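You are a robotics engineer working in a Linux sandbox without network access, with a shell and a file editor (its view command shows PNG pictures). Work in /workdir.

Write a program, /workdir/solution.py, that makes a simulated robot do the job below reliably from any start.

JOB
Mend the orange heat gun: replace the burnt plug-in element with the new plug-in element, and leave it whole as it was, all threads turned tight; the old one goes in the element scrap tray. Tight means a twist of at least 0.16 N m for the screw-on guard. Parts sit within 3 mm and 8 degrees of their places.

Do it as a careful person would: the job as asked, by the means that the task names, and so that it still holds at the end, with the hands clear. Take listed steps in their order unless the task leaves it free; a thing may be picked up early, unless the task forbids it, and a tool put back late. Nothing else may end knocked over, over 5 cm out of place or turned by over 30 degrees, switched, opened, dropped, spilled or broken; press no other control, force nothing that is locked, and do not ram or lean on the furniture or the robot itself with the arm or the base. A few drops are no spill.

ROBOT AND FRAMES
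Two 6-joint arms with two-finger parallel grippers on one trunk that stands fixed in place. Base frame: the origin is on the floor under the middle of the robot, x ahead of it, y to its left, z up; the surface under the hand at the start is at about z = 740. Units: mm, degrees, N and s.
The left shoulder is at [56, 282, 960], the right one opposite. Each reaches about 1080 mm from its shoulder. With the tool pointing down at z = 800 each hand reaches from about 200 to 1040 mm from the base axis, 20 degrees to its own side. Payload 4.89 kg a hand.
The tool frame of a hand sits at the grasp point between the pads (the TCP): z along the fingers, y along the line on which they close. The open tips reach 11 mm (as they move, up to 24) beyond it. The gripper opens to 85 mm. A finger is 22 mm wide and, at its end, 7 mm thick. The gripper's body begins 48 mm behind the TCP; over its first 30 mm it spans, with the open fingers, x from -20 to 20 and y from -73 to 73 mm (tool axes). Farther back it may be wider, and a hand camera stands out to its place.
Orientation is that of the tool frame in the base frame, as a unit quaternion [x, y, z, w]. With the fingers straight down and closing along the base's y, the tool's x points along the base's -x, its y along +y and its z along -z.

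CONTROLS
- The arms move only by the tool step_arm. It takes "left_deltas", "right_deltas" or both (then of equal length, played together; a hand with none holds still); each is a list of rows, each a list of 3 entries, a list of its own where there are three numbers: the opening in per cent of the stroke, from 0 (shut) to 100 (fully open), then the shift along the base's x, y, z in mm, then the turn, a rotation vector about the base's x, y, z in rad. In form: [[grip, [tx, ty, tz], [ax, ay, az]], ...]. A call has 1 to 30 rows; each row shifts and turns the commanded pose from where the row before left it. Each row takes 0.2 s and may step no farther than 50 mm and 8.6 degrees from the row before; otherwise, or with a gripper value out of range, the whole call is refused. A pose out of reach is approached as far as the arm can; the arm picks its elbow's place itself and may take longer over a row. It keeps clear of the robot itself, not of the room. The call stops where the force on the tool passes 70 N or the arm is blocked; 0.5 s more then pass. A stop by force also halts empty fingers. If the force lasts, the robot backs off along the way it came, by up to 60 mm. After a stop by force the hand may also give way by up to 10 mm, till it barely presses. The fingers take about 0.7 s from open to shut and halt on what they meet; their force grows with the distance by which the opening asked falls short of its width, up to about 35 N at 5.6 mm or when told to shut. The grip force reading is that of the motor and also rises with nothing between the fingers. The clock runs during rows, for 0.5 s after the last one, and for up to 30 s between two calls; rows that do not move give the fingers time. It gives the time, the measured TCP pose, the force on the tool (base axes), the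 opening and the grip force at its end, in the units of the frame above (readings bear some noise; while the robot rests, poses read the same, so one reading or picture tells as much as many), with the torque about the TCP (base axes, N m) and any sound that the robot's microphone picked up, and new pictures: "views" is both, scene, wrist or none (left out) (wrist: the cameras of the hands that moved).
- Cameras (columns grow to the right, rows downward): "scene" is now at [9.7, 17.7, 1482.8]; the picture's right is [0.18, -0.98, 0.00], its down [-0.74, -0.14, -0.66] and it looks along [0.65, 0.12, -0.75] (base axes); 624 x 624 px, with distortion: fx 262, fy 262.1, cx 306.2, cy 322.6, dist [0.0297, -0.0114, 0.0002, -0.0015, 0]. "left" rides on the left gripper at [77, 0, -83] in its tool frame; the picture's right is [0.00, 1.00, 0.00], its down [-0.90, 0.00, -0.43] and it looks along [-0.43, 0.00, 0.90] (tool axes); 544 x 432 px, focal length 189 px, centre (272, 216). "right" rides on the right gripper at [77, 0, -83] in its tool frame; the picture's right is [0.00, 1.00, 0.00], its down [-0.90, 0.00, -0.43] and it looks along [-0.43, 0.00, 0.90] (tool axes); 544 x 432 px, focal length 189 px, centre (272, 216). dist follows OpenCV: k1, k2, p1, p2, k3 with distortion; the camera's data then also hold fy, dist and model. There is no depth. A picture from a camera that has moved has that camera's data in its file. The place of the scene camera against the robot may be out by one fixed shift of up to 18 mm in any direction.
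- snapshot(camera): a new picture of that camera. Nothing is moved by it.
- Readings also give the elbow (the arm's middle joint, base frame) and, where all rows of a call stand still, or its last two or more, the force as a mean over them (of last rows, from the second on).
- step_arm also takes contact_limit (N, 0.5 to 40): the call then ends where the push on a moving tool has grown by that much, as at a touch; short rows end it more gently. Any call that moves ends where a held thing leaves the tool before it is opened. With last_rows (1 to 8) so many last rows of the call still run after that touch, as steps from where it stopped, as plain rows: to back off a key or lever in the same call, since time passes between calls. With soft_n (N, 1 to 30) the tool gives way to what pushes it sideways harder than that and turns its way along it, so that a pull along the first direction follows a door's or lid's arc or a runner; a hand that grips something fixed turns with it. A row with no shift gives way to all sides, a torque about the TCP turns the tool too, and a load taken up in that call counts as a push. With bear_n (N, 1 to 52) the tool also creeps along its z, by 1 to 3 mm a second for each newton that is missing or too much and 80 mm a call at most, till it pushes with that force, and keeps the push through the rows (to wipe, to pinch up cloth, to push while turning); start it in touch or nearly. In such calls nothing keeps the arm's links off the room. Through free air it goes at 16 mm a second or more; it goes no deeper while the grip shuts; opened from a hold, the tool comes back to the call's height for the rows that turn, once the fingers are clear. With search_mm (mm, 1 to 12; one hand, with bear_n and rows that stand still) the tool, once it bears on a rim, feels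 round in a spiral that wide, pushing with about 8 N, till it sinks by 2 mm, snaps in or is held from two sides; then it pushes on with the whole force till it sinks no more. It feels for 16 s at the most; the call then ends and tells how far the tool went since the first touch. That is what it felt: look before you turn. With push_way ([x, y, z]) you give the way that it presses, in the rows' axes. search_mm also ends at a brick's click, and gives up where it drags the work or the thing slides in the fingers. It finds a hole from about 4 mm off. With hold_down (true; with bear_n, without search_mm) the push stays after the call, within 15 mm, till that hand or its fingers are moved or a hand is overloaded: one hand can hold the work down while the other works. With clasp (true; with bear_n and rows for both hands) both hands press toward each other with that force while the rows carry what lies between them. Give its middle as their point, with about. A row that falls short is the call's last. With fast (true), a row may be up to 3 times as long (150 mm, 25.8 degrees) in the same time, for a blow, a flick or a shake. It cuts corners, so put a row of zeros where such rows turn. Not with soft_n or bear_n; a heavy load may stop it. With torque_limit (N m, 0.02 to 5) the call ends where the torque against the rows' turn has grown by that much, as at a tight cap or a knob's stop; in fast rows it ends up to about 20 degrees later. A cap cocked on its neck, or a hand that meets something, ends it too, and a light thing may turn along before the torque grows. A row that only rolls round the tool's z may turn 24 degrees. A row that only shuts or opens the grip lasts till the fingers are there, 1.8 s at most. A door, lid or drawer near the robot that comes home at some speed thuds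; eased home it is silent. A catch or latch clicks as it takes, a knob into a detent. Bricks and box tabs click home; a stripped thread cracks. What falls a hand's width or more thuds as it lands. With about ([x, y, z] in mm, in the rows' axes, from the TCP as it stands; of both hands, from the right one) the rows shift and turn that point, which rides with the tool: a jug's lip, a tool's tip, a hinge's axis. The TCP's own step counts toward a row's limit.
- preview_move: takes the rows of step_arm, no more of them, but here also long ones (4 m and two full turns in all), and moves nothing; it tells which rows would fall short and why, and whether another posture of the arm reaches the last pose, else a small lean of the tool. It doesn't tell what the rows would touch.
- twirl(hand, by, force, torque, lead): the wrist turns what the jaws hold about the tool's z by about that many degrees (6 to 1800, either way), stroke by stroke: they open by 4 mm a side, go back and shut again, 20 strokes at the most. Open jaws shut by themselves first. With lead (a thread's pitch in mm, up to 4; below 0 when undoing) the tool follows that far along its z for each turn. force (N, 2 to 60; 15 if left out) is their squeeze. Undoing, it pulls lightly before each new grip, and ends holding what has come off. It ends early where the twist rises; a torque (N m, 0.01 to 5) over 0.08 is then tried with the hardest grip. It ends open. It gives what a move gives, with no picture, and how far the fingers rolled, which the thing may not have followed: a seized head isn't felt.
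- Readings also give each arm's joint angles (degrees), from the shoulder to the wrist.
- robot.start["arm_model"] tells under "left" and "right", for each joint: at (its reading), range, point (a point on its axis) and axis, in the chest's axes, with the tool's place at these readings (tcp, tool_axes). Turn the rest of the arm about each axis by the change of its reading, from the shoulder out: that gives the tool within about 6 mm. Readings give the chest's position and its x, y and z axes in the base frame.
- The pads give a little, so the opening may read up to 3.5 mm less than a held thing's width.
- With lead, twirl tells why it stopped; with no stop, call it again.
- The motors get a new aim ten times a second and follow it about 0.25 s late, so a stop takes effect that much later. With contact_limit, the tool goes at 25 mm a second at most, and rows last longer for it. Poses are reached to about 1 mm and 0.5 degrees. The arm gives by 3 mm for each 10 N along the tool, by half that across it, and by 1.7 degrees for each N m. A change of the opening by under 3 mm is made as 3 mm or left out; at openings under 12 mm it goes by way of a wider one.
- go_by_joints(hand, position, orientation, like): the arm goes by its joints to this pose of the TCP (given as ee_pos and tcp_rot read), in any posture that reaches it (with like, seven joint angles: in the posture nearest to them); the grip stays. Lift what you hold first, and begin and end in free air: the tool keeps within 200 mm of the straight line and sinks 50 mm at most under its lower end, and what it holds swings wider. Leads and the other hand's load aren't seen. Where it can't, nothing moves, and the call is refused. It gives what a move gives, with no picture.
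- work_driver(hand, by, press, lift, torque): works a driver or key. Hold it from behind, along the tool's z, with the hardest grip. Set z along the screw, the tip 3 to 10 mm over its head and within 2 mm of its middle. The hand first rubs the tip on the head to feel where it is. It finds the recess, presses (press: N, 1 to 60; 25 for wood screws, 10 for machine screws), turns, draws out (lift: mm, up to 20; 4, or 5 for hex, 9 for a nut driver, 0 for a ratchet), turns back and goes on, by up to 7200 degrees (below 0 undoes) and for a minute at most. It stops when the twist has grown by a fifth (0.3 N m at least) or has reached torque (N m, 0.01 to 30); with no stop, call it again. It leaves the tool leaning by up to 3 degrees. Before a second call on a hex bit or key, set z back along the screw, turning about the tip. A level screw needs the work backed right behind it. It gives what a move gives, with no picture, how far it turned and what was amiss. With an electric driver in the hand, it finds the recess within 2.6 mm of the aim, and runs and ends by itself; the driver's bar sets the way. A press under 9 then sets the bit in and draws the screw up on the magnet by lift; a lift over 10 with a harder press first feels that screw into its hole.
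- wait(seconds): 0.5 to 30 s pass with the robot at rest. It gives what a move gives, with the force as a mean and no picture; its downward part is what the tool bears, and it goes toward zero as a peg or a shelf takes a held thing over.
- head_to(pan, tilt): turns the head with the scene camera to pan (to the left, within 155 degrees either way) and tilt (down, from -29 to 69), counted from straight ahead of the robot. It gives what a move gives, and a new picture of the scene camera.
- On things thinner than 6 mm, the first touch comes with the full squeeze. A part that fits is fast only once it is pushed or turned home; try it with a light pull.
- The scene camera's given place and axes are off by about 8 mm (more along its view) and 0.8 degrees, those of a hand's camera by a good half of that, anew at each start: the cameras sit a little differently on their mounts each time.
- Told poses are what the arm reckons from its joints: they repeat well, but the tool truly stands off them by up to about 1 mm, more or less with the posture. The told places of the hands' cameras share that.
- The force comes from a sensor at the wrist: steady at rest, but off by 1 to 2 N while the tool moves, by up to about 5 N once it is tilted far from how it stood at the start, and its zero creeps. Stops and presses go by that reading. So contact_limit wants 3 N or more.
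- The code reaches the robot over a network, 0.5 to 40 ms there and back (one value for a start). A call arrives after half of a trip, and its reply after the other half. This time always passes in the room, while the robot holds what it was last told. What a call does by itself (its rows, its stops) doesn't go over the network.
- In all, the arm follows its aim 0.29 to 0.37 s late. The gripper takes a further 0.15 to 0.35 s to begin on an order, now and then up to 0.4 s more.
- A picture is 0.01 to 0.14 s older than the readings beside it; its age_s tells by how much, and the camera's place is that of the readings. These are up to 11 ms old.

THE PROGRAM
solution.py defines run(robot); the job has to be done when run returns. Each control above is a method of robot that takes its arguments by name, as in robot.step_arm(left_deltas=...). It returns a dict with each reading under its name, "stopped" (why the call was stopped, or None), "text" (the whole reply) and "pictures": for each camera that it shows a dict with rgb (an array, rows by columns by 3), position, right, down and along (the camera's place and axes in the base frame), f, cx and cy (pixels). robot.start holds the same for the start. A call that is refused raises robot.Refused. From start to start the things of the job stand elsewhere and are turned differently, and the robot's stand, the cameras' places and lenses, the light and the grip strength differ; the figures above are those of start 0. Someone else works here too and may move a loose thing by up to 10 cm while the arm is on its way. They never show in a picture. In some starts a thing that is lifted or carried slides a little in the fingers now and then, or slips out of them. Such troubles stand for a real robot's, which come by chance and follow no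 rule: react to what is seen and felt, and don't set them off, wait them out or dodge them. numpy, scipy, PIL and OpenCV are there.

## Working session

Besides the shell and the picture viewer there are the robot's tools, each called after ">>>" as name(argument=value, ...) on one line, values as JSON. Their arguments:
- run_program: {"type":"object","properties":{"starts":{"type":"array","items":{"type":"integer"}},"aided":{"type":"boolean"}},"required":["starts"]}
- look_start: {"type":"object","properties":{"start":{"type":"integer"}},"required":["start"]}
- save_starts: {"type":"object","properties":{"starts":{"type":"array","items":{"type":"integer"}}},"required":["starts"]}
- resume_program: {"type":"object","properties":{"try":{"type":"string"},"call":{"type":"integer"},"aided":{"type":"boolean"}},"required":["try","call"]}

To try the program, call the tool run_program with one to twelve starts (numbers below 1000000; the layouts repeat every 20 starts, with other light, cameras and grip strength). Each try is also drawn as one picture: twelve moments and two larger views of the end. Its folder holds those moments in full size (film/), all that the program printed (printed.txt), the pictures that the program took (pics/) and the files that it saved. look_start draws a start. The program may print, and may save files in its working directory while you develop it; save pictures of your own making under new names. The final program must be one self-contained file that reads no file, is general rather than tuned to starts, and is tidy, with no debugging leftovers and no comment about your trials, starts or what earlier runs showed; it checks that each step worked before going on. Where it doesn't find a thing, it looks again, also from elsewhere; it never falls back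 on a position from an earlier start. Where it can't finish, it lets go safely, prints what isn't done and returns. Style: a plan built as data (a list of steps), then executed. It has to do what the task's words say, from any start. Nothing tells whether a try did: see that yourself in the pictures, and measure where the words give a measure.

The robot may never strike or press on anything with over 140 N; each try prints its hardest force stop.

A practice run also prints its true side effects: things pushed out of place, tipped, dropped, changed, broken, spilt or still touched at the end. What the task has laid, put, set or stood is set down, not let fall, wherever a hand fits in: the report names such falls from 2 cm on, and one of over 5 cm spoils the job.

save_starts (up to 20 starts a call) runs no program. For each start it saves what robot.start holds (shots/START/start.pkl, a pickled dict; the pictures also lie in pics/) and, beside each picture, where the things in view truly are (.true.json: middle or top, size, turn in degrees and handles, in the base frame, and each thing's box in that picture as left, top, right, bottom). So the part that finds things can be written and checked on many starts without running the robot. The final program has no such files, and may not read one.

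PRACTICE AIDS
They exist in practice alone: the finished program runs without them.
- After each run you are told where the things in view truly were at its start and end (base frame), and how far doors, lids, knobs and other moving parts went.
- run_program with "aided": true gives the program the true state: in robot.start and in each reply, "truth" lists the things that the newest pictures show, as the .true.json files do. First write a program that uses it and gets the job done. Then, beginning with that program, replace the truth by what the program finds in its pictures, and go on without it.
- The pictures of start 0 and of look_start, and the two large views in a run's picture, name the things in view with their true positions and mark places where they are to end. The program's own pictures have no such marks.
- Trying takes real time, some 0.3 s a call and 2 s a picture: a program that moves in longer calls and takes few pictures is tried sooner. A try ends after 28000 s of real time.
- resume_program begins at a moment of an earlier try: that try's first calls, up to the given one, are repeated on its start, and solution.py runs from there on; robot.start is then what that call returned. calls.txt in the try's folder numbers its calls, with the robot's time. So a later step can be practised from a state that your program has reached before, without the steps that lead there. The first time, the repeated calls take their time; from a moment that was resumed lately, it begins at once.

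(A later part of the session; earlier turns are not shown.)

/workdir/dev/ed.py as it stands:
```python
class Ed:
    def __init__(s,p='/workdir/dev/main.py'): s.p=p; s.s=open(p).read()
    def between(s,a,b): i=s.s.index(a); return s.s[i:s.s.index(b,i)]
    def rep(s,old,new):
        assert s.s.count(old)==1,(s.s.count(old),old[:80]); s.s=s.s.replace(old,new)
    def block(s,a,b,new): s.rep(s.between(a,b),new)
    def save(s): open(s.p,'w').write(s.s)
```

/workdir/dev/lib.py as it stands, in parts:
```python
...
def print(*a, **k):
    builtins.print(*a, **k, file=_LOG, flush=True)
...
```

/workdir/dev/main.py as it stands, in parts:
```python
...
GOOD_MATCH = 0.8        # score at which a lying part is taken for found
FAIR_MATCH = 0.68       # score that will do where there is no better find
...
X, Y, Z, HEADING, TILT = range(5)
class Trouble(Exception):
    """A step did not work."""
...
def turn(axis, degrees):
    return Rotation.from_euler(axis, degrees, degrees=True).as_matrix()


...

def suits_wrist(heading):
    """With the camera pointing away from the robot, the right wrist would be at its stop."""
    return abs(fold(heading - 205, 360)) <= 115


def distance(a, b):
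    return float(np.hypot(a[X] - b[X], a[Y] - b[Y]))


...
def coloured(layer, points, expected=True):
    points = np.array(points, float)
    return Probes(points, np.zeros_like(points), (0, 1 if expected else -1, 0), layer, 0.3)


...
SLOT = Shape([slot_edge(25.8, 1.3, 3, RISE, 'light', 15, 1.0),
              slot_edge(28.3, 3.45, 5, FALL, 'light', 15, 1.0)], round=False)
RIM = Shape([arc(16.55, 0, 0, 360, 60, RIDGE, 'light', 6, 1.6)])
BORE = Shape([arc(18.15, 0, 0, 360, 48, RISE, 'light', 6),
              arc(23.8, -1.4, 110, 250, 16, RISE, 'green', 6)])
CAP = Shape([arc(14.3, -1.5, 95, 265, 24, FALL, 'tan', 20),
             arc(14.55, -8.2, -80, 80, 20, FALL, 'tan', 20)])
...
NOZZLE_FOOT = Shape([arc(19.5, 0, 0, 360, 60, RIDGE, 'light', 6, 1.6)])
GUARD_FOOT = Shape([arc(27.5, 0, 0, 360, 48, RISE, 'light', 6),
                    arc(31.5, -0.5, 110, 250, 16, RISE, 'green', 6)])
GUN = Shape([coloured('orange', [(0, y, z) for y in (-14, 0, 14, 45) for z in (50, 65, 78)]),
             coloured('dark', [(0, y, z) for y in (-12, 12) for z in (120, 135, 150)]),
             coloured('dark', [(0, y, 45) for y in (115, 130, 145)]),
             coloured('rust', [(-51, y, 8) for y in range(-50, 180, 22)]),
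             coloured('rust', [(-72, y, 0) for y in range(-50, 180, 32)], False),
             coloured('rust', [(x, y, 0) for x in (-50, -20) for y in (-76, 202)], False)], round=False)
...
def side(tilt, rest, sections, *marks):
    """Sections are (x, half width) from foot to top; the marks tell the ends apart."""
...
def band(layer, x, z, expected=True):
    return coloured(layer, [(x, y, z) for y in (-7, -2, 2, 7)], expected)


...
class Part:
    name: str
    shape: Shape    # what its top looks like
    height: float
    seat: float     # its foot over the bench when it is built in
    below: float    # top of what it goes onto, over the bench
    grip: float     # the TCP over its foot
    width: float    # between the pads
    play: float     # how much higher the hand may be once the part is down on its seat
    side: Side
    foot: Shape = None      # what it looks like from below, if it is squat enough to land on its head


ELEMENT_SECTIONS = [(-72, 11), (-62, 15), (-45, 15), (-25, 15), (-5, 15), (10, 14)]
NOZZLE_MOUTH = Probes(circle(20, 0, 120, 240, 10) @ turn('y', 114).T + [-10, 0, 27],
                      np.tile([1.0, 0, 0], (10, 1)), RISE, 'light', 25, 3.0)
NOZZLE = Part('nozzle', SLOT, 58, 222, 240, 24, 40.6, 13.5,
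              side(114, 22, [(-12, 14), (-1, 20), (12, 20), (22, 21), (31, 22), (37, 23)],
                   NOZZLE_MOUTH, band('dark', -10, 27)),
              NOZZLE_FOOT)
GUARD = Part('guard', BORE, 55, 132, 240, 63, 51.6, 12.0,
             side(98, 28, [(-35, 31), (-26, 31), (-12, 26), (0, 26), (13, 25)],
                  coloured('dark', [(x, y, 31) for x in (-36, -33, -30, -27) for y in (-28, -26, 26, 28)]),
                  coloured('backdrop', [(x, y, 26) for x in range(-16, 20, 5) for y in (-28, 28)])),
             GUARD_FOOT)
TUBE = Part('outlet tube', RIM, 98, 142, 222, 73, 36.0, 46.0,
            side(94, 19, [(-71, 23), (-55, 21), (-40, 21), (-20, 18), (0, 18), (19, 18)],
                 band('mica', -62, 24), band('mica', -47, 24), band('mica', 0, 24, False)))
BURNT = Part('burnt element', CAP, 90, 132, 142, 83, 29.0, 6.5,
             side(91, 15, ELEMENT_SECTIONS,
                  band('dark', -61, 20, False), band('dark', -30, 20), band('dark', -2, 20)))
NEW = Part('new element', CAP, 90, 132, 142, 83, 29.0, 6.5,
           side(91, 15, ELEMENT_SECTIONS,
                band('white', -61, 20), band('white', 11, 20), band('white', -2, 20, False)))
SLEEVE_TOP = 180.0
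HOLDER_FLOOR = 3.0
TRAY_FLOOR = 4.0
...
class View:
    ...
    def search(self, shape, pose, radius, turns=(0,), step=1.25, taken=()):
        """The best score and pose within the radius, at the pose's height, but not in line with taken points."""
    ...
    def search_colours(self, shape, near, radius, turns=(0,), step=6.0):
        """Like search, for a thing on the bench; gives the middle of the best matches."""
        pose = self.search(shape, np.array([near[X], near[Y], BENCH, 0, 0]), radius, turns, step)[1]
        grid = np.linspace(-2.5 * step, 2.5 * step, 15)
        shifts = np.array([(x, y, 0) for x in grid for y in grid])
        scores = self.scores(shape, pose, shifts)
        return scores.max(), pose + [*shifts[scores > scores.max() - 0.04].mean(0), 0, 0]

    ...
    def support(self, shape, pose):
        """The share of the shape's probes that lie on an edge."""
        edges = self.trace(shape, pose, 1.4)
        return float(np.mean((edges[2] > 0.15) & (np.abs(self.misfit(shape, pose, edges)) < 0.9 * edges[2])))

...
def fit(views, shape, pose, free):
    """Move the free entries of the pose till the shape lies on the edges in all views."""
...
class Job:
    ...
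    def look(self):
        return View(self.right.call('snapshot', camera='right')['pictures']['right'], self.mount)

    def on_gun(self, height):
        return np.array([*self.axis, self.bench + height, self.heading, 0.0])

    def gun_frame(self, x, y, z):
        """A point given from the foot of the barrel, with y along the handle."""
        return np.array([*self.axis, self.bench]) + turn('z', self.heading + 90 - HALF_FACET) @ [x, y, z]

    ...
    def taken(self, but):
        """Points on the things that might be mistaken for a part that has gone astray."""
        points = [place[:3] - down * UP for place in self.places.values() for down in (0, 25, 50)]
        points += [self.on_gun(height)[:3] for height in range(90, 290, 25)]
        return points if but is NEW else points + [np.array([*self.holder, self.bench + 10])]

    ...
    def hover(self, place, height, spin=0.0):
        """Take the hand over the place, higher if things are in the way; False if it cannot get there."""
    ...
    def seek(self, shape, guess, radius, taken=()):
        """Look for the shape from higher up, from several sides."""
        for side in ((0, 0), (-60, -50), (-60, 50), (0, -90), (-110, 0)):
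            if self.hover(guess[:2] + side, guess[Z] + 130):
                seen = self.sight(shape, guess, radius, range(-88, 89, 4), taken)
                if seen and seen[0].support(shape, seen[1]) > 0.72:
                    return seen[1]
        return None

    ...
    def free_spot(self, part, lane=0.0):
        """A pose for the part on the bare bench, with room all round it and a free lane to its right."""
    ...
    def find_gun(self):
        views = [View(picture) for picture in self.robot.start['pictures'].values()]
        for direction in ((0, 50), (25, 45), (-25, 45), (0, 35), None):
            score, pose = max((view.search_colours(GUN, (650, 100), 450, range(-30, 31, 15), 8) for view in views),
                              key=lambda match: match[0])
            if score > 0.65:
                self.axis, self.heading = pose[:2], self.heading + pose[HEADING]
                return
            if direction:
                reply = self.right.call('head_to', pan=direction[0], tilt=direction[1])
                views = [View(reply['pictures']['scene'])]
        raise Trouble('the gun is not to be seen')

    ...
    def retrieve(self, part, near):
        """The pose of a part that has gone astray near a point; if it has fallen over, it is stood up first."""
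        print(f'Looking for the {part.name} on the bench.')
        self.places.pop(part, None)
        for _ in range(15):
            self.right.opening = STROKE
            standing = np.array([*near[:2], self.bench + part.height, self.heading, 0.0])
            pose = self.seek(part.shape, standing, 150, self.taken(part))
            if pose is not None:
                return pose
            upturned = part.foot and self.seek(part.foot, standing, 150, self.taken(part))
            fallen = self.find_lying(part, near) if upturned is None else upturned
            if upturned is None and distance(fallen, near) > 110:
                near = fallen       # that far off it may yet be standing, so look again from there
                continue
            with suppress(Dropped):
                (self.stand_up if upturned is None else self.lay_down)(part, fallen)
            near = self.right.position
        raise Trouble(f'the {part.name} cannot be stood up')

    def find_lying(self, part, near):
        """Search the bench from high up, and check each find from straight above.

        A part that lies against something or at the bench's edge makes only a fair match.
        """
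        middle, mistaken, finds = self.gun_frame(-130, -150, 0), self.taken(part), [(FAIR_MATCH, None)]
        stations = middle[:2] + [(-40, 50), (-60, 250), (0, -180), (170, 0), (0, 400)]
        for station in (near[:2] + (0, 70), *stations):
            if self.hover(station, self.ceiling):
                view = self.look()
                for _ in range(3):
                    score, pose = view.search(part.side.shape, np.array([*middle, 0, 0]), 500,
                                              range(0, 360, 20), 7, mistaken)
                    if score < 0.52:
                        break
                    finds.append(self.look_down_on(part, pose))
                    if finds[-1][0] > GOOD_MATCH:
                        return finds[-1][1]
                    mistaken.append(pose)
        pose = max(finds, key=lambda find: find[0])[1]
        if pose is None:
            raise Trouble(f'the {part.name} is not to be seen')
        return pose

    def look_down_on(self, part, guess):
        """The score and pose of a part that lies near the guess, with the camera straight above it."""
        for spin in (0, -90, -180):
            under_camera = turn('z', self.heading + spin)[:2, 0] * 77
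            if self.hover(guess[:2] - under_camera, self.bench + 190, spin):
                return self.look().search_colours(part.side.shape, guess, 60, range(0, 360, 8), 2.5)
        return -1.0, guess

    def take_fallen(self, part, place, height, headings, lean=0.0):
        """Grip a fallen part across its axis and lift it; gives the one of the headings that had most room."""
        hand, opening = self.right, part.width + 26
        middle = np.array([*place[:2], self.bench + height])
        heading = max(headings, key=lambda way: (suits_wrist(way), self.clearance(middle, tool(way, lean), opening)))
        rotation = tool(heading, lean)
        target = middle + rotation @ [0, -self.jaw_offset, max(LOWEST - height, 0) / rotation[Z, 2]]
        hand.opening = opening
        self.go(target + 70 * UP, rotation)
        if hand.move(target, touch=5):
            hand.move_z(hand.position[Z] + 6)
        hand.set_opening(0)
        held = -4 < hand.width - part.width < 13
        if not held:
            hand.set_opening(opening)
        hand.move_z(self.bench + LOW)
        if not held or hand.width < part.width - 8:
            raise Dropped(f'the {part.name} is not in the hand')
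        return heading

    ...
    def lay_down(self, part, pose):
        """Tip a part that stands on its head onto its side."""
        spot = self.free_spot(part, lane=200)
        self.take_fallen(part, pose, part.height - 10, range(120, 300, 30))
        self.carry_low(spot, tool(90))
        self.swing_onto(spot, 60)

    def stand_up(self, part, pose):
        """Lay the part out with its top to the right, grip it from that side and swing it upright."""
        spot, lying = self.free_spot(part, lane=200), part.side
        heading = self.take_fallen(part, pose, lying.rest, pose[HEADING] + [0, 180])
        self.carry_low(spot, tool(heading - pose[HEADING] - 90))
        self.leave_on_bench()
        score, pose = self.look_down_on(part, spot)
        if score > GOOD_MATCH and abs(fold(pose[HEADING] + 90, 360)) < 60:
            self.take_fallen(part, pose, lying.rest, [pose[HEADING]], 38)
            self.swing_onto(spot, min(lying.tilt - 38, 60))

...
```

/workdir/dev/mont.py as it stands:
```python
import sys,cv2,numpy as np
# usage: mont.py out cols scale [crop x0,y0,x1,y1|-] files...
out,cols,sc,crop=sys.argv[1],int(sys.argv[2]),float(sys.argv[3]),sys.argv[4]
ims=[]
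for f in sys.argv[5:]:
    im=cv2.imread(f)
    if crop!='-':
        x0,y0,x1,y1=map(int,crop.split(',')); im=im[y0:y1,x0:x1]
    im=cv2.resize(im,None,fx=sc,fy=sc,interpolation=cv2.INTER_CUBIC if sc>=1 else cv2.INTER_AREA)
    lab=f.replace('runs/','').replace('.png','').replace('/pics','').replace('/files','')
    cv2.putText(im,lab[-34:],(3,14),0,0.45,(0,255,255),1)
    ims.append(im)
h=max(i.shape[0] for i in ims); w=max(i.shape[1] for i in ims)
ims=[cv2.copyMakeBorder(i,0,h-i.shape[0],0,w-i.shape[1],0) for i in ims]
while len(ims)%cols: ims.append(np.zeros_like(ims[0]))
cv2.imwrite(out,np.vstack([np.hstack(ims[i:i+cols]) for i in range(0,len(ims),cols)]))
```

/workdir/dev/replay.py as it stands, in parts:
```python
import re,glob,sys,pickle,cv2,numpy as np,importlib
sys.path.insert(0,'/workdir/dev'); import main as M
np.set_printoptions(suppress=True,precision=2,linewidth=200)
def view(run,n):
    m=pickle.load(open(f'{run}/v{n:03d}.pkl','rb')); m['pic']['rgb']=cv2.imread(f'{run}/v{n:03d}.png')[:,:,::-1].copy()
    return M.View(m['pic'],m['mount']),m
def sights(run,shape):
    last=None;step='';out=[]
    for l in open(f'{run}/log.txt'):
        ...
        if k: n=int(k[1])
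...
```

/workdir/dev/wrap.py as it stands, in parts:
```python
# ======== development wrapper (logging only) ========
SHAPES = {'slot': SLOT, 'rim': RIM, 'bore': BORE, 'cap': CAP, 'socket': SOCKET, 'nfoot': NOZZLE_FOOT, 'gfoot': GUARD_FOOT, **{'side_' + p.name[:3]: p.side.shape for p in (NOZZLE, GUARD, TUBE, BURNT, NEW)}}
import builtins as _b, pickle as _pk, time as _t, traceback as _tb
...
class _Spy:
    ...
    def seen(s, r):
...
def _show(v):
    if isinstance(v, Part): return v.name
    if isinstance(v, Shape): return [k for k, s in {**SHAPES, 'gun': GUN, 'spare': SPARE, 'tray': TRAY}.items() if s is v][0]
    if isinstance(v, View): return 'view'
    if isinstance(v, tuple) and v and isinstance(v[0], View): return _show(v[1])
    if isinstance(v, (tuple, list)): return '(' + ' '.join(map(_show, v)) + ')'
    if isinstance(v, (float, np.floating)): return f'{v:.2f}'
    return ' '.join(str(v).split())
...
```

View /workdir/pics/m66.png

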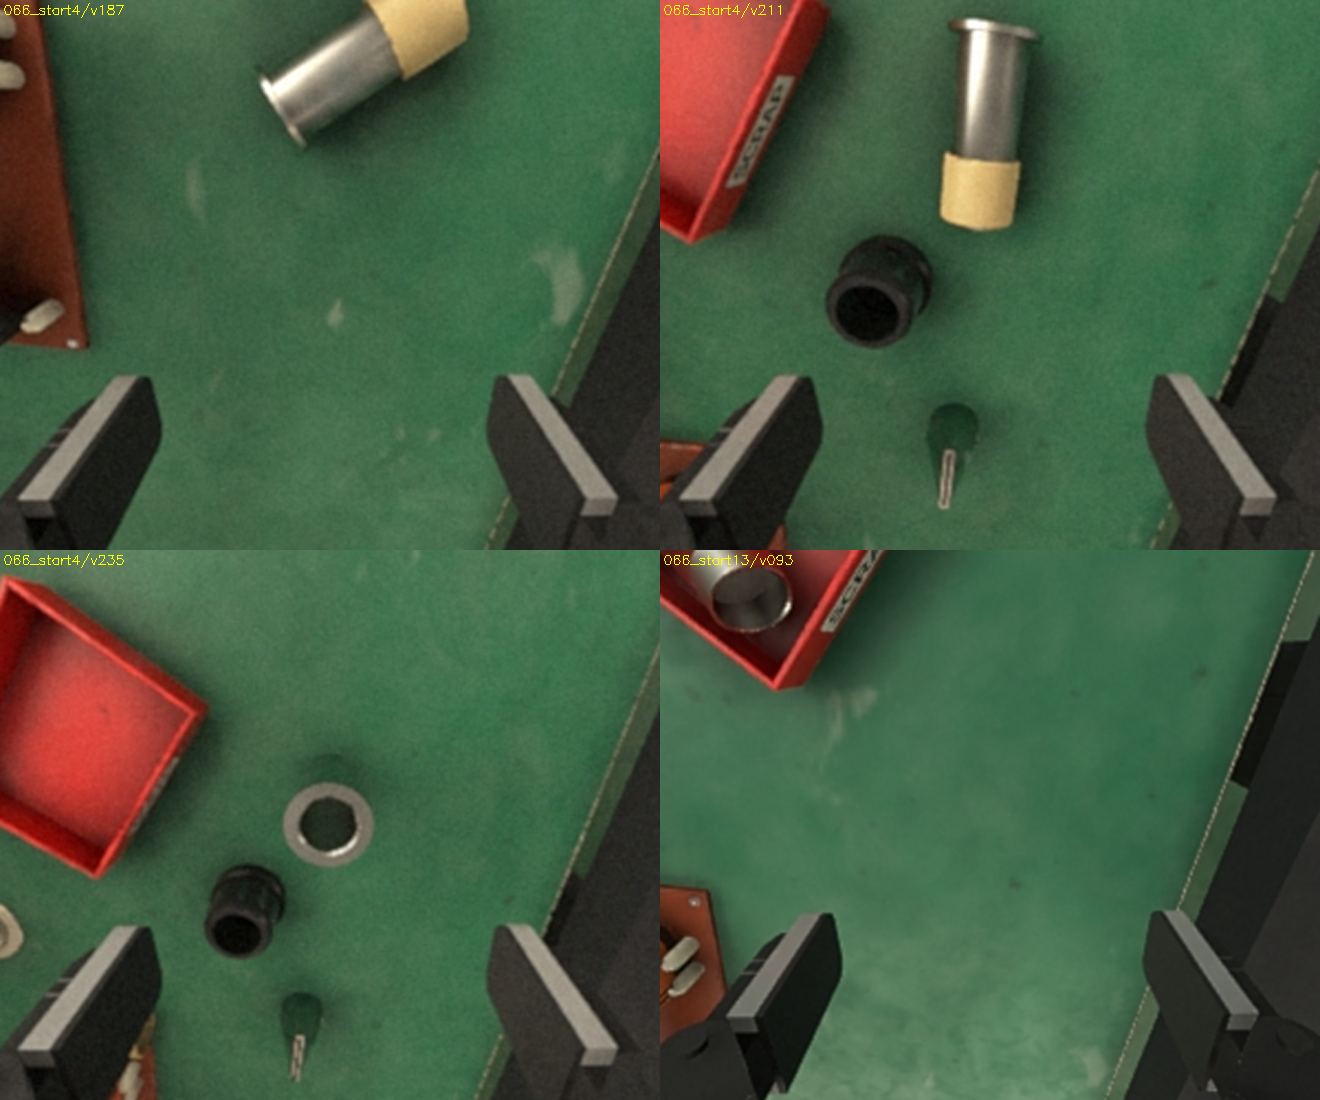

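```bash
cd /workdir; python3 - <<'E'
import sys; sys.path.insert(0,'dev')
from ed import Ed
e=Ed()
e.rep("""        points += [self.on_gun(height)[:3] for height in range(90, 290, 25)]
""","""        points += [self.on_gun(height)[:3] for height in range(90, 290, 25)]
        if but is NOZZLE:
            points += list(TRAY_LABEL @ turn('z', self.tray[HEADING]).T + self.tray[:3])
""")
e.rep("TRAY_FLOOR = 4.0\n","TRAY_FLOOR = 4.0\nTRAY_LABEL = np.array([(0, 58, 18), (0, -58, 18)])     # on one of the long walls; it looks like the nozzle's slot\n")
e.save()
E
grep "search_colours tray" runs/066_start13/log.txt; cat > dev/t29.py <<'E'
from replay import *
run='runs/066_start13'
l=[l for l in open(run+'/log.txt') if 'search_colours tray' in l][0]
tray=np.array(re.search(r'\[(.*?)\]',l)[1].split(),float)
lab=list(M.TRAY_LABEL@M.turn('z',tray[3]).T+tray[:3]); print(lab)
L=open(run+'/log.txt').read().split('\n'); k=[i for i,l in enumerate(L) if 'TEST' in l][0]
ns=[int(re.search(r'#(\d+)',l)[1]) for l in L[k:] if 'snapshot' in l][:14]
g=np.array([400.5,-20,799.5,-82.5,0])
for n in ns:
    v,m=view(run,n); o=[]
    for t in ((),lab):
        s,p=v.search(M.SLOT,g,150,range(-88,89,4),taken=t); p=M.fit([v],M.SLOT,p,(0,1)); o.append((round(float(s),2),round(v.support(M.SLOT,p),2),p[:2].round()))
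    print(n,o)
E
python3 dev/t29.py; grep -E "TEST|search_colours tray|^> (take_f|lay_d|stand_up)|look_down_on" runs/066_start17/log.txt | cut -c1-165 | head -24; for s in 1 8 9; do echo $s $(grep -c "^> stand_up" runs/066_start$s/log.txt) $(grep -c "^> find_lying" runs/066_start$s/log.txt); done; grep "< find_lying" runs/066_start1/log.txt | cut -c1-140
```

```text
< search_colours tray -> (1.00 [466.93 -88.87 740. 60. 0. ])
[array([416.7 , -59.87, 758.  ]), array([ 517.16, -117.87,  758.  ])]
84 [(0.6, 0.51, array([430., -29.])), (0.53, 0.53, array([431., -29.]))]
93 [(0.72, 0.72, array([414., -51.])), (0.61, 0.51, array([429., -27.]))]
99 [(0.46, 0.49, array([ 406., -130.])), (0.46, 0.49, array([ 406., -130.]))]
108 [(0.42, 0.46, array([402., -97.])), (0.42, 0.46, array([402., -97.]))]
117 [(0.39, 0.49, array([ 404., -136.])), (0.39, 0.49, array([ 404., -136.]))]
126 [(0.66, 0.74, array([407., -68.])), (0.61, 0.67, array([424., -41.]))]
132 [(0.5, 0.36, array([ 406., -131.])), (0.5, 0.36, array([ 406., -131.]))]
141 [(0.4, 0.42, array([529., -86.])), (0.4, 0.42, array([529., -86.]))]
150 [(0.41, 0.5, array([ 404., -136.])), (0.41, 0.5, array([ 404., -136.]))]
159 [(0.69, 0.76, array([409., -65.])), (0.61, 0.74, array([424., -42.]))]
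165 [(0.49, 0.38, array([398., -97.])), (0.49, 0.38, array([398., -97.]))]
174 [(0.38, 0.42, array([529., -87.])), (0.38, 0.42, array([529., -87.]))]
183 [(0.36, 0.5, array([ 404., -137.])), (0.36, 0.5, array([ 404., -137.]))]
192 [(0.67, 0.75, array([413., -58.])), (0.6, 0.71, array([424., -42.]))]
< search_colours tray -> (1.00 [ 616.76 -120.12 740. 108. 0. ])
TEST DROP outlet tube [-100.6  -206.59  344.28]
< look_down_on outlet tube -> (0.98 [635.61 -69.19 740. 16. 0. ]) T[tube [618, -77, 781] top 822 yaw -70 tilt 73]
> stand_up outlet tube [635.61 -69.19 740. 16. 0. ]
> take_fallen outlet tube [635.61 -69.19 740. 16. 0. ] 19 [ 16. 196.]
< look_down_on outlet tube -> (1.00 [ 511.51 -252.99 740. 264. 0. ]) T[tube [515, -232, 761] top 797 yaw 180 tilt 94]
> take_fallen outlet tube [ 511.51 -252.99 740. 264. 0. ] 19 (264.00) 38
< search_colours tray -> (1.00 [ 578.62 -158.08 740. 0. 0. ])
< search_colours tray -> (1.00 [ 578.88 -158.85 740. 0. 0. ])
TEST DROP nozzle [  0.12  -0.53 344.48]
< look_down_on nozzle -> (0.94 [558.58 -59.88 740. 192. 0. ]) T[nozzle [542, -65, 754] top 785 yaw 100 tilt 114]
< look_down_on nozzle -> (0.90 [558.27 -60.15 740. 192. 0. ]) T[nozzle [542, -65, 754] top 785 yaw 100 tilt 114]
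> stand_up nozzle [558.27 -60.15 740. 192. 0. ]
> take_fallen nozzle [558.27 -60.15 740. 192. 0. ] 22 [192. 372.]
< look_down_on nozzle -> (0.94 [557.69 -58.22 740. 192. 0. ]) T[nozzle [541, -62, 754] top 785 yaw 102 tilt 114]
> stand_up nozzle [557.69 -58.22 740. 192. 0. ]
> take_fallen nozzle [557.69 -58.22 740. 192. 0. ] 22 [192. 372.]
< look_down_on nozzle -> (0.99 [416.14 53.41 740. 272. 0. ]) T[nozzle [415, 34, 754] top 785 yaw -179 tilt 114]
> take_fallen nozzle [416.14 53.41 740. 272. 0. ] 22 (272.00) 38
1 10 11
8 8 15
9 8 15
< find_lying nozzle -> [ 546.71 -236.13 740. 232. 0. ] T[nozzle [533, -257, 764] top 796 yaw -129 tilt 83]
< find_lying nozzle -> [ 523.52 -264.85 740. 48. 0. ] T[nozzle [533, -257, 764] top 796 yaw -129 tilt 83]
< find_lying nozzle -> [ 526.76 -258.28 740. 40. 0. ] T[nozzle [538, -250, 764] top 796 yaw -132 tilt 83]
< find_lying nozzle -> [ 538.65 -245.81 740. 32. 0. ] T[nozzle [546, -244, 764] top 796 yaw -140 tilt 83]
< find_lying nozzle -> [ 542.79 -242.38 740. 40. 0. ] T[nozzle [553, -237, 764] top 796 yaw -148 tilt 83]
< find_lying nozzle -> [ 545.41 -239.72 740. 32. 0. ] T[nozzle [553, -236, 764] top 796 yaw -146 tilt 83]
< find_lying nozzle -> [ 580.14 -216.13 740. 216. 0. ] T[nozzle [560, -232, 764] top 796 yaw -148 tilt 83]
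< find_lying nozzle -> [ 436.57 -134.85 740. 272. 0. ] T[nozzle [439, -161, 764] top 796 yaw -90 tilt 83]
< find_lying nozzle -> [ 436.55 -135.38 740. 272. 0. ] T[nozzle [438, -162, 764] top 796 yaw -91 tilt 83]
< find_lying nozzle -> [ 480.27 -143.86 740. 256. 0. ] T[nozzle [479, -161, 754] top 785 yaw 171 tilt 114]
< find_lying nozzle -> [ 458.71 -105.38 740. 320. 0. ] T[nozzle [471, -117, 754] top 785 yaw -136 tilt 114]
```

```bash
cd /workdir; python3 - <<'E'
import re,glob,collections
d=collections.defaultdict(list)
for f in sorted(glob.glob('runs/0[3-6]*/log.txt')):
    if '066_start13' in f: continue
    L=open(f).read().split('\n')
    for a,b in zip(L,L[1:]):
        m=re.match(r'< seek (\w+) -> \[',b); k=re.search(r'support ([\d.]+)',a)
        if m and k: d[m[1]].append(float(k[1]))
for k,v in d.items(): print(k,len(v),sorted(v)[:16])
E
L=runs/066_start1/log.txt; F=$(grep -B2 -E "look_down_on nozzle -> \(0\.(6[7-9]|7).*tilt 83" $L | grep -o "#[0-9]* snapshot" | tr -d '#a-z ' | awk 'NR%3==2' | head -6 | while read n; do printf "runs/066_start1/v%03d.png " $n; done); python3 dev/mont.py pics/m66b.png 3 3 200,70,350,200 $F
```

```text
slot 27 [0.64, 0.81, 0.82, 0.86, 0.88, 0.88, 0.88, 0.88, 0.88, 0.92, 0.97, 0.99, 0.99, 1.0, 1.0, 1.0]
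bore 19 [0.92, 0.94, 0.95, 0.95, 0.97, 0.97, 0.97, 0.98, 0.98, 1.0, 1.0, 1.0, 1.0, 1.0, 1.0, 1.0]
rim 34 [0.75, 0.75, 0.78, 0.78, 0.8, 0.82, 0.85, 0.88, 0.9, 0.95, 0.97, 0.97, 0.98, 0.98, 0.98, 1.0]
cap 16 [0.89, 0.89, 0.91, 0.91, 0.93, 0.93, 0.93, 0.93, 0.93, 0.93, 0.95, 0.95, 0.95, 1.0, 1.0, 1.0]
gfoot 1 [0.92]
```

View /workdir/pics/m66b.png

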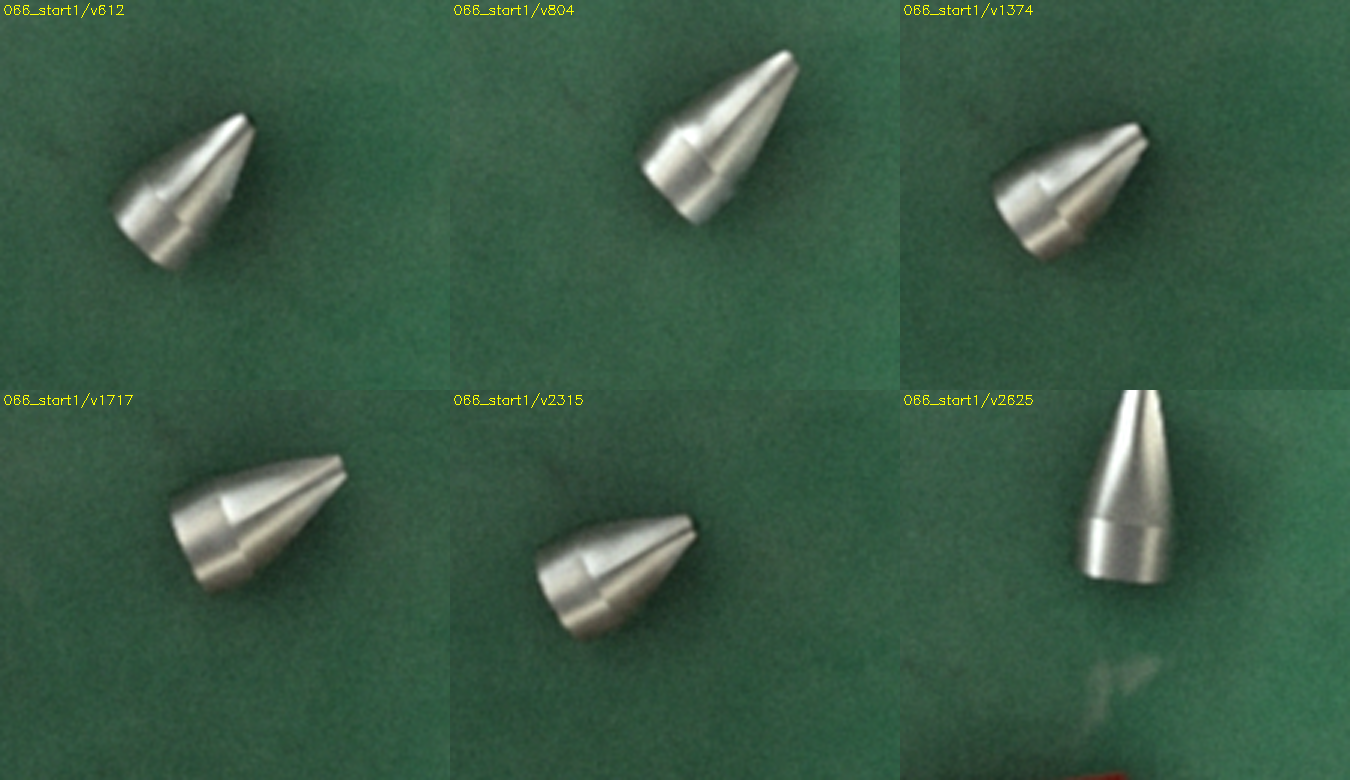

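```bash
cd /workdir; python3 - <<'E'
import sys; sys.path.insert(0,'dev')
from ed import Ed
e=Ed()
e.rep("    side: Side\n","    sides: tuple    # the ways that it can lie\n")
e.block("NOZZLE = Part('nozzle'","SLEEVE_TOP = 180.0",'''NOZZLE = Part('nozzle', SLOT, 58, 222, 240, 24, 40.6, 13.5,
              (side(114, 22, [(-12, 14), (-1, 20), (12, 20), (22, 21), (31, 22), (37, 23)],
                    NOZZLE_MOUTH, band('dark', -10, 27)),
               side(83, 22, [(-10, 20), (-2, 20), (6, 20), (17, 16), (27, 12), (36, 8), (44, 5)])),
              NOZZLE_FOOT)
GUARD = Part('guard', BORE, 55, 132, 240, 63, 51.6, 12.0,
             (side(98, 28, [(-35, 31), (-26, 31), (-12, 26), (0, 26), (13, 25)],
                   coloured('dark', [(x, y, 31) for x in (-36, -33, -30, -27) for y in (-28, -26, 26, 28)]),
                   coloured('backdrop', [(x, y, 26) for x in range(-16, 20, 5) for y in (-28, 28)])),),
             GUARD_FOOT)
TUBE = Part('outlet tube', RIM, 98, 142, 222, 73, 36.0, 46.0,
            (side(94, 19, [(-71, 23), (-55, 21), (-40, 21), (-20, 18), (0, 18), (19, 18)],
                  band('mica', -62, 24), band('mica', -47, 24), band('mica', 0, 24, False)),))
BURNT = Part('burnt element', CAP, 90, 132, 142, 83, 29.0, 6.5,
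             (side(91, 15, ELEMENT_SECTIONS,
                   band('dark', -61, 20, False), band('dark', -30, 20), band('dark', -2, 20)),))
NEW = Part('new element', CAP, 90, 132, 142, 83, 29.0, 6.5,
           (side(91, 15, ELEMENT_SECTIONS,
                 band('white', -61, 20), band('white', 11, 20), band('white', -2, 20, False)),))
''')
e.rep('''def suits_wrist(heading):''','''def best_of(matches):
    """The match with the highest score, which is its first entry."""
    return max(matches, key=lambda match: match[0])


def suits_wrist(heading):''')
e.rep('''            score, pose = max((view.search_colours(GUN, (650, 100), 450, range(-30, 31, 15), 8) for view in views),
                              key=lambda match: match[0])
''','''            score, pose = best_of(view.search_colours(GUN, (650, 100), 450, range(-30, 31, 15), 8) for view in views)
''')
e.rep('''        """Look for the shape from higher up, from several sides."""''','''        """Look for the shape from higher up, from several sides. Straight edges are common, so they must fit better."""''')
e.rep("seen[0].support(shape, seen[1]) > 0.72:","seen[0].support(shape, seen[1]) > (0.72 if shape.round else 0.8):")
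e.block("            fallen = self.find_lying(part, near) if","    def take_fallen(",'''            with suppress(Dropped):
                if upturned is not None:
                    self.lay_down(part, upturned)
                else:
                    pose, lying = self.find_lying(part, near)
                    if distance(pose, near) > 110:
                        near = pose     # that far off it may yet be standing, so look again from there
                        continue
                    self.stand_up(part, pose, lying)
            near = self.right.position
        raise Trouble(f'the {part.name} cannot be stood up')

    def find_lying(self, part, near):
        """Search the bench from high up and check each find from straight above; gives its pose and side.

        A part that lies against something or at the bench's edge makes only a fair match.
        """
        middle, mistaken, finds = self.gun_frame(-130, -150, 0), self.taken(part), [(FAIR_MATCH, None, None)]
        stations = middle[:2] + [(-40, 50), (-60, 250), (0, -180), (170, 0), (0, 400)]
        for station in (near[:2] + (0, 70), *stations):
            if self.hover(station, self.ceiling):
                view = self.look()
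                for _ in range(3):
                    score, pose = best_of(view.search(lying.shape, np.array([*middle, 0, 0]), 500,
                                                      range(0, 360, 20), 7, mistaken) for lying in part.sides)
                    if score < 0.52:
                        break
                    finds.append(self.look_down_on(part, pose))
                    if finds[-1][0] > GOOD_MATCH:
                        return finds[-1][1:]
                    mistaken.append(pose)
        _, pose, lying = best_of(finds)
        if pose is None:
            raise Trouble(f'the {part.name} is not to be seen')
        return pose, lying

    def look_down_on(self, part, guess):
        """The score, pose and side of a part that lies near the guess, with the camera straight above it."""
        for spin in (0, -90, -180):
            under_camera = turn('z', self.heading + spin)[:2, 0] * 77
            if self.hover(guess[:2] - under_camera, self.bench + 190, spin):
                view = self.look()
                return best_of((*view.search_colours(lying.shape, guess, 60, range(0, 360, 8), 2.5), lying)
                               for lying in part.sides)
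        return -1.0, guess, None

''')
e.rep("    def stand_up(self, part, pose):","    def stand_up(self, part, pose, lying):")
e.rep("        spot, lying = self.free_spot(part, lane=200), part.side\n","        spot = self.free_spot(part, lane=200)\n")
e.rep("        score, pose = self.look_down_on(part, spot)\n","        score, pose, lying = self.look_down_on(part, spot)\n")
e.save()
w=Ed('/workdir/dev/wrap.py')
w.rep("**{'side_' + p.name[:3]: p.side.shape for p in (NOZZLE, GUARD, TUBE, BURNT, NEW)}}","**{'side_' + p.name[:3] + str(k): s.shape for p in (NOZZLE, GUARD, TUBE, BURNT, NEW) for k, s in enumerate(p.sides)}}")
w.rep("    if isinstance(v, View): return 'view'\n","    if isinstance(v, View): return 'view'\n    if isinstance(v, Side): return f'side{v.tilt}'\n")
w.save()
E
grep -n "\.side\b" dev/main.py; awk 'length>120 {print FILENAME": "FNR}' dev/main.py; cat > dev/t30.py <<'E'
from replay import *
import collections
out=collections.defaultdict(list)
for run in sorted(glob.glob('runs/06[1-6]*')):
    try: L=open(run+'/log.txt').read().split('\n')
    except: continue
    for i,l in enumerate(L):
        k=re.match(r'< look_down_on nozzle -> \(([\d.]+) \[(.*?)\]\)(?: T\[nozzle \[(.*?)\].*tilt (\d+))?',l)
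        if not k: continue
        n=int(re.search(r'#(\d+) snap',' '.join(L[i-2:i]))[1]); p=np.array(k[2].split(),float)
        c=np.array(k[3].split(','),float) if k[3] else None
        kind='flat(noT)' if c is None and float(k[1])>0.85 else 'other' if c is None or M.distance(c,p)>45 else 'tilt'+k[4]
        if len(out[kind])>=22: continue
        v,m=view(run,n); r=[v.search_colours(s.shape,p,60,range(0,360,8),2.5) for s in M.NOZZLE.sides]
        ex=''
        if kind=='tilt83':
            q=r[1][1]; A=M.turn('z',q[3]); ex=((c-q[:3])@A).round().tolist(),q[3]
        out[kind].append((round(float(r[0][0]),2),round(float(r[1][0]),2),*([ex] if ex else [])))
for k,v in out.items(): print(k,v)
E
time python3 dev/t30.py
```

```text
411:        self.robot, self.side, self.readings = robot, side, readings
417:        return np.array(self.readings[f'{self.side}_{name}'], float)
452:        reply = self.call('step_arm', **{f'{self.side}_deltas': rows}, **options)
459:                raise Trouble(f'the {self.side} arm was stopped: {reply["stopped"]}')
500:        raise OutOfReach(f'the {self.side} hand cannot reach {np.round(position)}')
524:        return 'short by' not in self.robot.preview_move(**{f'{self.side}_deltas': rows})['text']
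532:        reply = self.call('twirl', hand=self.side, **arguments)
tilt114 [(0.93, 1.0), (0.84, 1.0), (0.83, 0.93), (0.88, 1.0), (1.0, 0.95), (0.96, 0.95), (0.99, 0.95), (0.86, 0.99), (0.9, 0.99), (0.95, 0.95), (0.94, 1.0), (0.99, 0.95), (0.94, 0.93), (0.89, 0.96), (0.94, 0.92), (0.99, 0.95), (0.98, 0.9), (0.85, 0.8), (0.84, 0.85), (0.96, 1.0), (0.75, 0.75), (0.87, 0.93)]
other [(0.52, 0.61), (0.55, 0.61), (0.57, 0.6), (0.56, 0.65), (0.63, 0.75), (0.49, 0.73), (0.48, 0.61), (0.67, 0.76), (0.66, 0.77), (0.01, -0.02), (0.58, 0.75), (0.64, 0.71), (0.59, 0.61), (0.66, 0.71), (0.57, 0.7), (0.58, 0.61), (0.52, 0.6), (0.52, 0.6), (0.44, 0.61), (0.5, 0.66), (0.01, -0.02), (0.47, 0.61)]
flat(noT) [(0.97, 0.9), (0.96, 0.95), (0.97, 0.95), (0.97, 0.99), (0.94, 0.98), (0.99, 0.91), (0.96, 0.95), (0.98, 0.94), (0.98, 0.95), (0.98, 0.95), (0.99, 0.91), (1.0, 0.98), (0.99, 0.95), (1.0, 0.95)]
tilt83 [(0.69, 1.0, ([20.0, -0.0, 24.0], np.float64(224.0))), (0.73, 1.0, ([14.0, -1.0, 24.0], np.float64(224.0))), (0.67, 1.0, ([19.0, -0.0, 24.0], np.float64(232.0))), (0.7, 1.0, ([15.0, -1.0, 24.0], np.float64(224.0))), (0.67, 1.0, ([19.0, 0.0, 24.0], np.float64(224.0))), (0.68, 1.0, ([14.0, -0.0, 24.0], np.float64(224.0))), (0.71, 1.0, ([19.0, -0.0, 24.0], np.float64(216.0))), (0.69, 1.0, ([15.0, 0.0, 24.0], np.float64(216.0))), (0.71, 1.0, ([20.0, -0.0, 24.0], np.float64(208.0))), (0.71, 1.0, ([15.0, -1.0, 24.0], np.float64(208.0))), (0.7, 1.0, ([19.0, -0.0, 24.0], np.float64(208.0))), (0.68, 1.0, ([14.0, -1.0, 24.0], np.float64(208.0))), (0.69, 1.0, ([20.0, -1.0, 24.0], np.float64(208.0))), (0.74, 1.0, ([14.0, -1.0, 24.0], np.float64(208.0))), (0.75, 1.0, ([16.0, 0.0, 24.0], np.float64(264.0))), (0.74, 1.0, ([15.0, -0.0, 24.0], np.float64(264.0))), (0.66, 1.0, ([21.0, 0.0, 24.0], np.float64(264.0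))), (0.76, 1.0, ([15.0, -0.0, 24.0], np.float64(264.0))), (0.73, 1.0, ([15.0, -1.0, 24.0], np.float64(264.0))), (0.66, 1.0, ([20.0, 1.0, 24.0], np.float64(264.0)))]
real	0m22.239s
user	0m21.806s
sys	0m0.216s
```

```bash
cd /workdir; ls; ls dev | head -100; wc -l solution.py dev/main.py dev/main_v14.py; cmp solution.py dev/main_v14.py && echo same; diff dev/main_v14.py dev/main.py
```

```text
dev
pics
runs
shots
solution.py
start0
a1.py
a1lib.py
callof.py
calold.py
col.py
data.py
dims.py
e1.py
e10.py
e2.py
e3.py
e4.py
e5.py
e6.py
e7.py
e8.py
e9.py
ed.py
kin.py
lib.py
main.py
main_v1.py
main_v10.py
main_v11.py
main_v12.py
main_v13.py
main_v14.py
main_v2.py
main_v3.py
main_v4.py
main_v5.py
main_v6.py
main_v7.py
main_v8.py
main_v9.py
mk.sh
mkx.sh
mont.py
mounts.pkl
p1.py
p2.py
p3.py
p4.py
p5.py
p6.py
patches.py
rect.py
replay.py
rough.py
shapes_t.py
slide.py
solution_log_v14.py
summ.py
t1.py
t10.py
t11.py
t12.py
t13.py
t14.py
t15.py
t16.py
t17.py
t18.py
t19.py
t2.py
t20.py
t21.py
t22.py
t23.py
t24.py
t25.py
t26.py
t27.py
t28.py
t29.py
t3.py
t30.py
t4.py
t5.py
t6.py
t7.py
t8.py
t9.py
vis.py
wrap.py
x_drop.py
x_edge.py
x_fall.py
x_jam.py
x_lean.py
x_map.py
x_prev.py
x_real.py
x_slide.py
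x_up.py
  1395 solution.py
  1408 dev/main.py
  1395 dev/main_v14.py
  4198 total
same
62a63,67
> def best_of(matches):
>     """The match with the highest score, which is its first entry."""
>     return max(matches, key=lambda match: match[0])
> 
> 
186c191
<     side: Side
---
>     sides: tuple    # the ways that it can lie
194,195c199,201
<               side(114, 22, [(-12, 14), (-1, 20), (12, 20), (22, 21), (31, 22), (37, 23)],
<                    NOZZLE_MOUTH, band('dark', -10, 27)),
---
>               (side(114, 22, [(-12, 14), (-1, 20), (12, 20), (22, 21), (31, 22), (37, 23)],
>                     NOZZLE_MOUTH, band('dark', -10, 27)),
>                side(83, 22, [(-10, 20), (-2, 20), (6, 20), (17, 16), (27, 12), (36, 8), (44, 5)])),
198,200c204,206
<              side(98, 28, [(-35, 31), (-26, 31), (-12, 26), (0, 26), (13, 25)],
<                   coloured('dark', [(x, y, 31) for x in (-36, -33, -30, -27) for y in (-28, -26, 26, 28)]),
<                   coloured('backdrop', [(x, y, 26) for x in range(-16, 20, 5) for y in (-28, 28)])),
---
>              (side(98, 28, [(-35, 31), (-26, 31), (-12, 26), (0, 26), (13, 25)],
>                    coloured('dark', [(x, y, 31) for x in (-36, -33, -30, -27) for y in (-28, -26, 26, 28)]),
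>                    coloured('backdrop', [(x, y, 26) for x in range(-16, 20, 5) for y in (-28, 28)])),),
203,204c209,210
<             side(94, 19, [(-71, 23), (-55, 21), (-40, 21), (-20, 18), (0, 18), (19, 18)],
<                  band('mica', -62, 24), band('mica', -47, 24), band('mica', 0, 24, False)))
---
>             (side(94, 19, [(-71, 23), (-55, 21), (-40, 21), (-20, 18), (0, 18), (19, 18)],
>                   band('mica', -62, 24), band('mica', -47, 24), band('mica', 0, 24, False)),))
206,207c212,213
<              side(91, 15, ELEMENT_SECTIONS,
<                   band('dark', -61, 20, False), band('dark', -30, 20), band('dark', -2, 20)))
---
>              (side(91, 15, ELEMENT_SECTIONS,
>                    band('dark', -61, 20, False), band('dark', -30, 20), band('dark', -2, 20)),))
209,210c215,216
<            side(91, 15, ELEMENT_SECTIONS,
<                 band('white', -61, 20), band('white', 11, 20), band('white', -2, 20, False)))
---
>            (side(91, 15, ELEMENT_SECTIONS,
>                  band('white', -61, 20), band('white', 11, 20), band('white', -2, 20, False)),))
213a220
> TRAY_LABEL = np.array([(0, 58, 18), (0, -58, 18)])     # on one of the long walls; it looks like the nozzle's slot
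591a599,600
>         if but is NOZZLE:
>             points += list(TRAY_LABEL @ turn('z', self.tray[HEADING]).T + self.tray[:3])
614c623
<         """Look for the shape from higher up, from several sides."""
---
>         """Look for the shape from higher up, from several sides. Straight edges are common, so they must fit better."""
618c627
<                 if seen and seen[0].support(shape, seen[1]) > 0.72:
---
>                 if seen and seen[0].support(shape, seen[1]) > (0.72 if shape.round else 0.8):
743,744c752
<             score, pose = max((view.search_colours(GUN, (650, 100), 450, range(-30, 31, 15), 8) for view in views),
<                               key=lambda match: match[0])
---
>             score, pose = best_of(view.search_colours(GUN, (650, 100), 450, range(-30, 31, 15), 8) for view in views)
1051,1054d1058
<             fallen = self.find_lying(part, near) if upturned is None else upturned
<             if upturned is None and distance(fallen, near) > 110:
<                 near = fallen       # that far off it may yet be standing, so look again from there
<                 continue
1056c1060,1067
<                 (self.stand_up if upturned is None else self.lay_down)(part, fallen)
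---
>                 if upturned is not None:
>                     self.lay_down(part, upturned)
>                 else:
>                     pose, lying = self.find_lying(part, near)
>                     if distance(pose, near) > 110:
>                         near = pose     # that far off it may yet be standing, so look again from there
>                         continue
>                     self.stand_up(part, pose, lying)
1061c1072
<         """Search the bench from high up, and check each find from straight above.
---
>         """Search the bench from high up and check each find from straight above; gives its pose and side.
1065c1076
<         middle, mistaken, finds = self.gun_frame(-130, -150, 0), self.taken(part), [(FAIR_MATCH, None)]
---
>         middle, mistaken, finds = self.gun_frame(-130, -150, 0), self.taken(part), [(FAIR_MATCH, None, None)]
1071,1072c1082,1083
<                     score, pose = view.search(part.side.shape, np.array([*middle, 0, 0]), 500,
<                                               range(0, 360, 20), 7, mistaken)
---
>                     score, pose = best_of(view.search(lying.shape, np.array([*middle, 0, 0]), 500,
>                                                       range(0, 360, 20), 7, mistaken) for lying in part.sides)
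1077c1088
<                         return finds[-1][1]
---
>                         return finds[-1][1:]
1079c1090
<         pose = max(finds, key=lambda find: find[0])[1]
---
>         _, pose, lying = best_of(finds)
1082c1093
<         return pose
---
>         return pose, lying
1085c1096
<         """The score and pose of a part that lies near the guess, with the camera straight above it."""
---
>         """The score, pose and side of a part that lies near the guess, with the camera straight above it."""
1089,1090c1100,1103
<                 return self.look().search_colours(part.side.shape, guess, 60, range(0, 360, 8), 2.5)
<         return -1.0, guess
---
>                 view = self.look()
>                 return best_of((*view.search_colours(lying.shape, guess, 60, range(0, 360, 8), 2.5), lying)
>                                for lying in part.sides)
>         return -1.0, guess, None
1141c1154
<     def stand_up(self, part, pose):
---
>     def stand_up(self, part, pose, lying):
1143c1156
<         spot, lying = self.free_spot(part, lane=200), part.side
---
>         spot = self.free_spot(part, lane=200)
1147c1160
<         score, pose = self.look_down_on(part, spot)
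---
>         score, pose, lying = self.look_down_on(part, spot)
```

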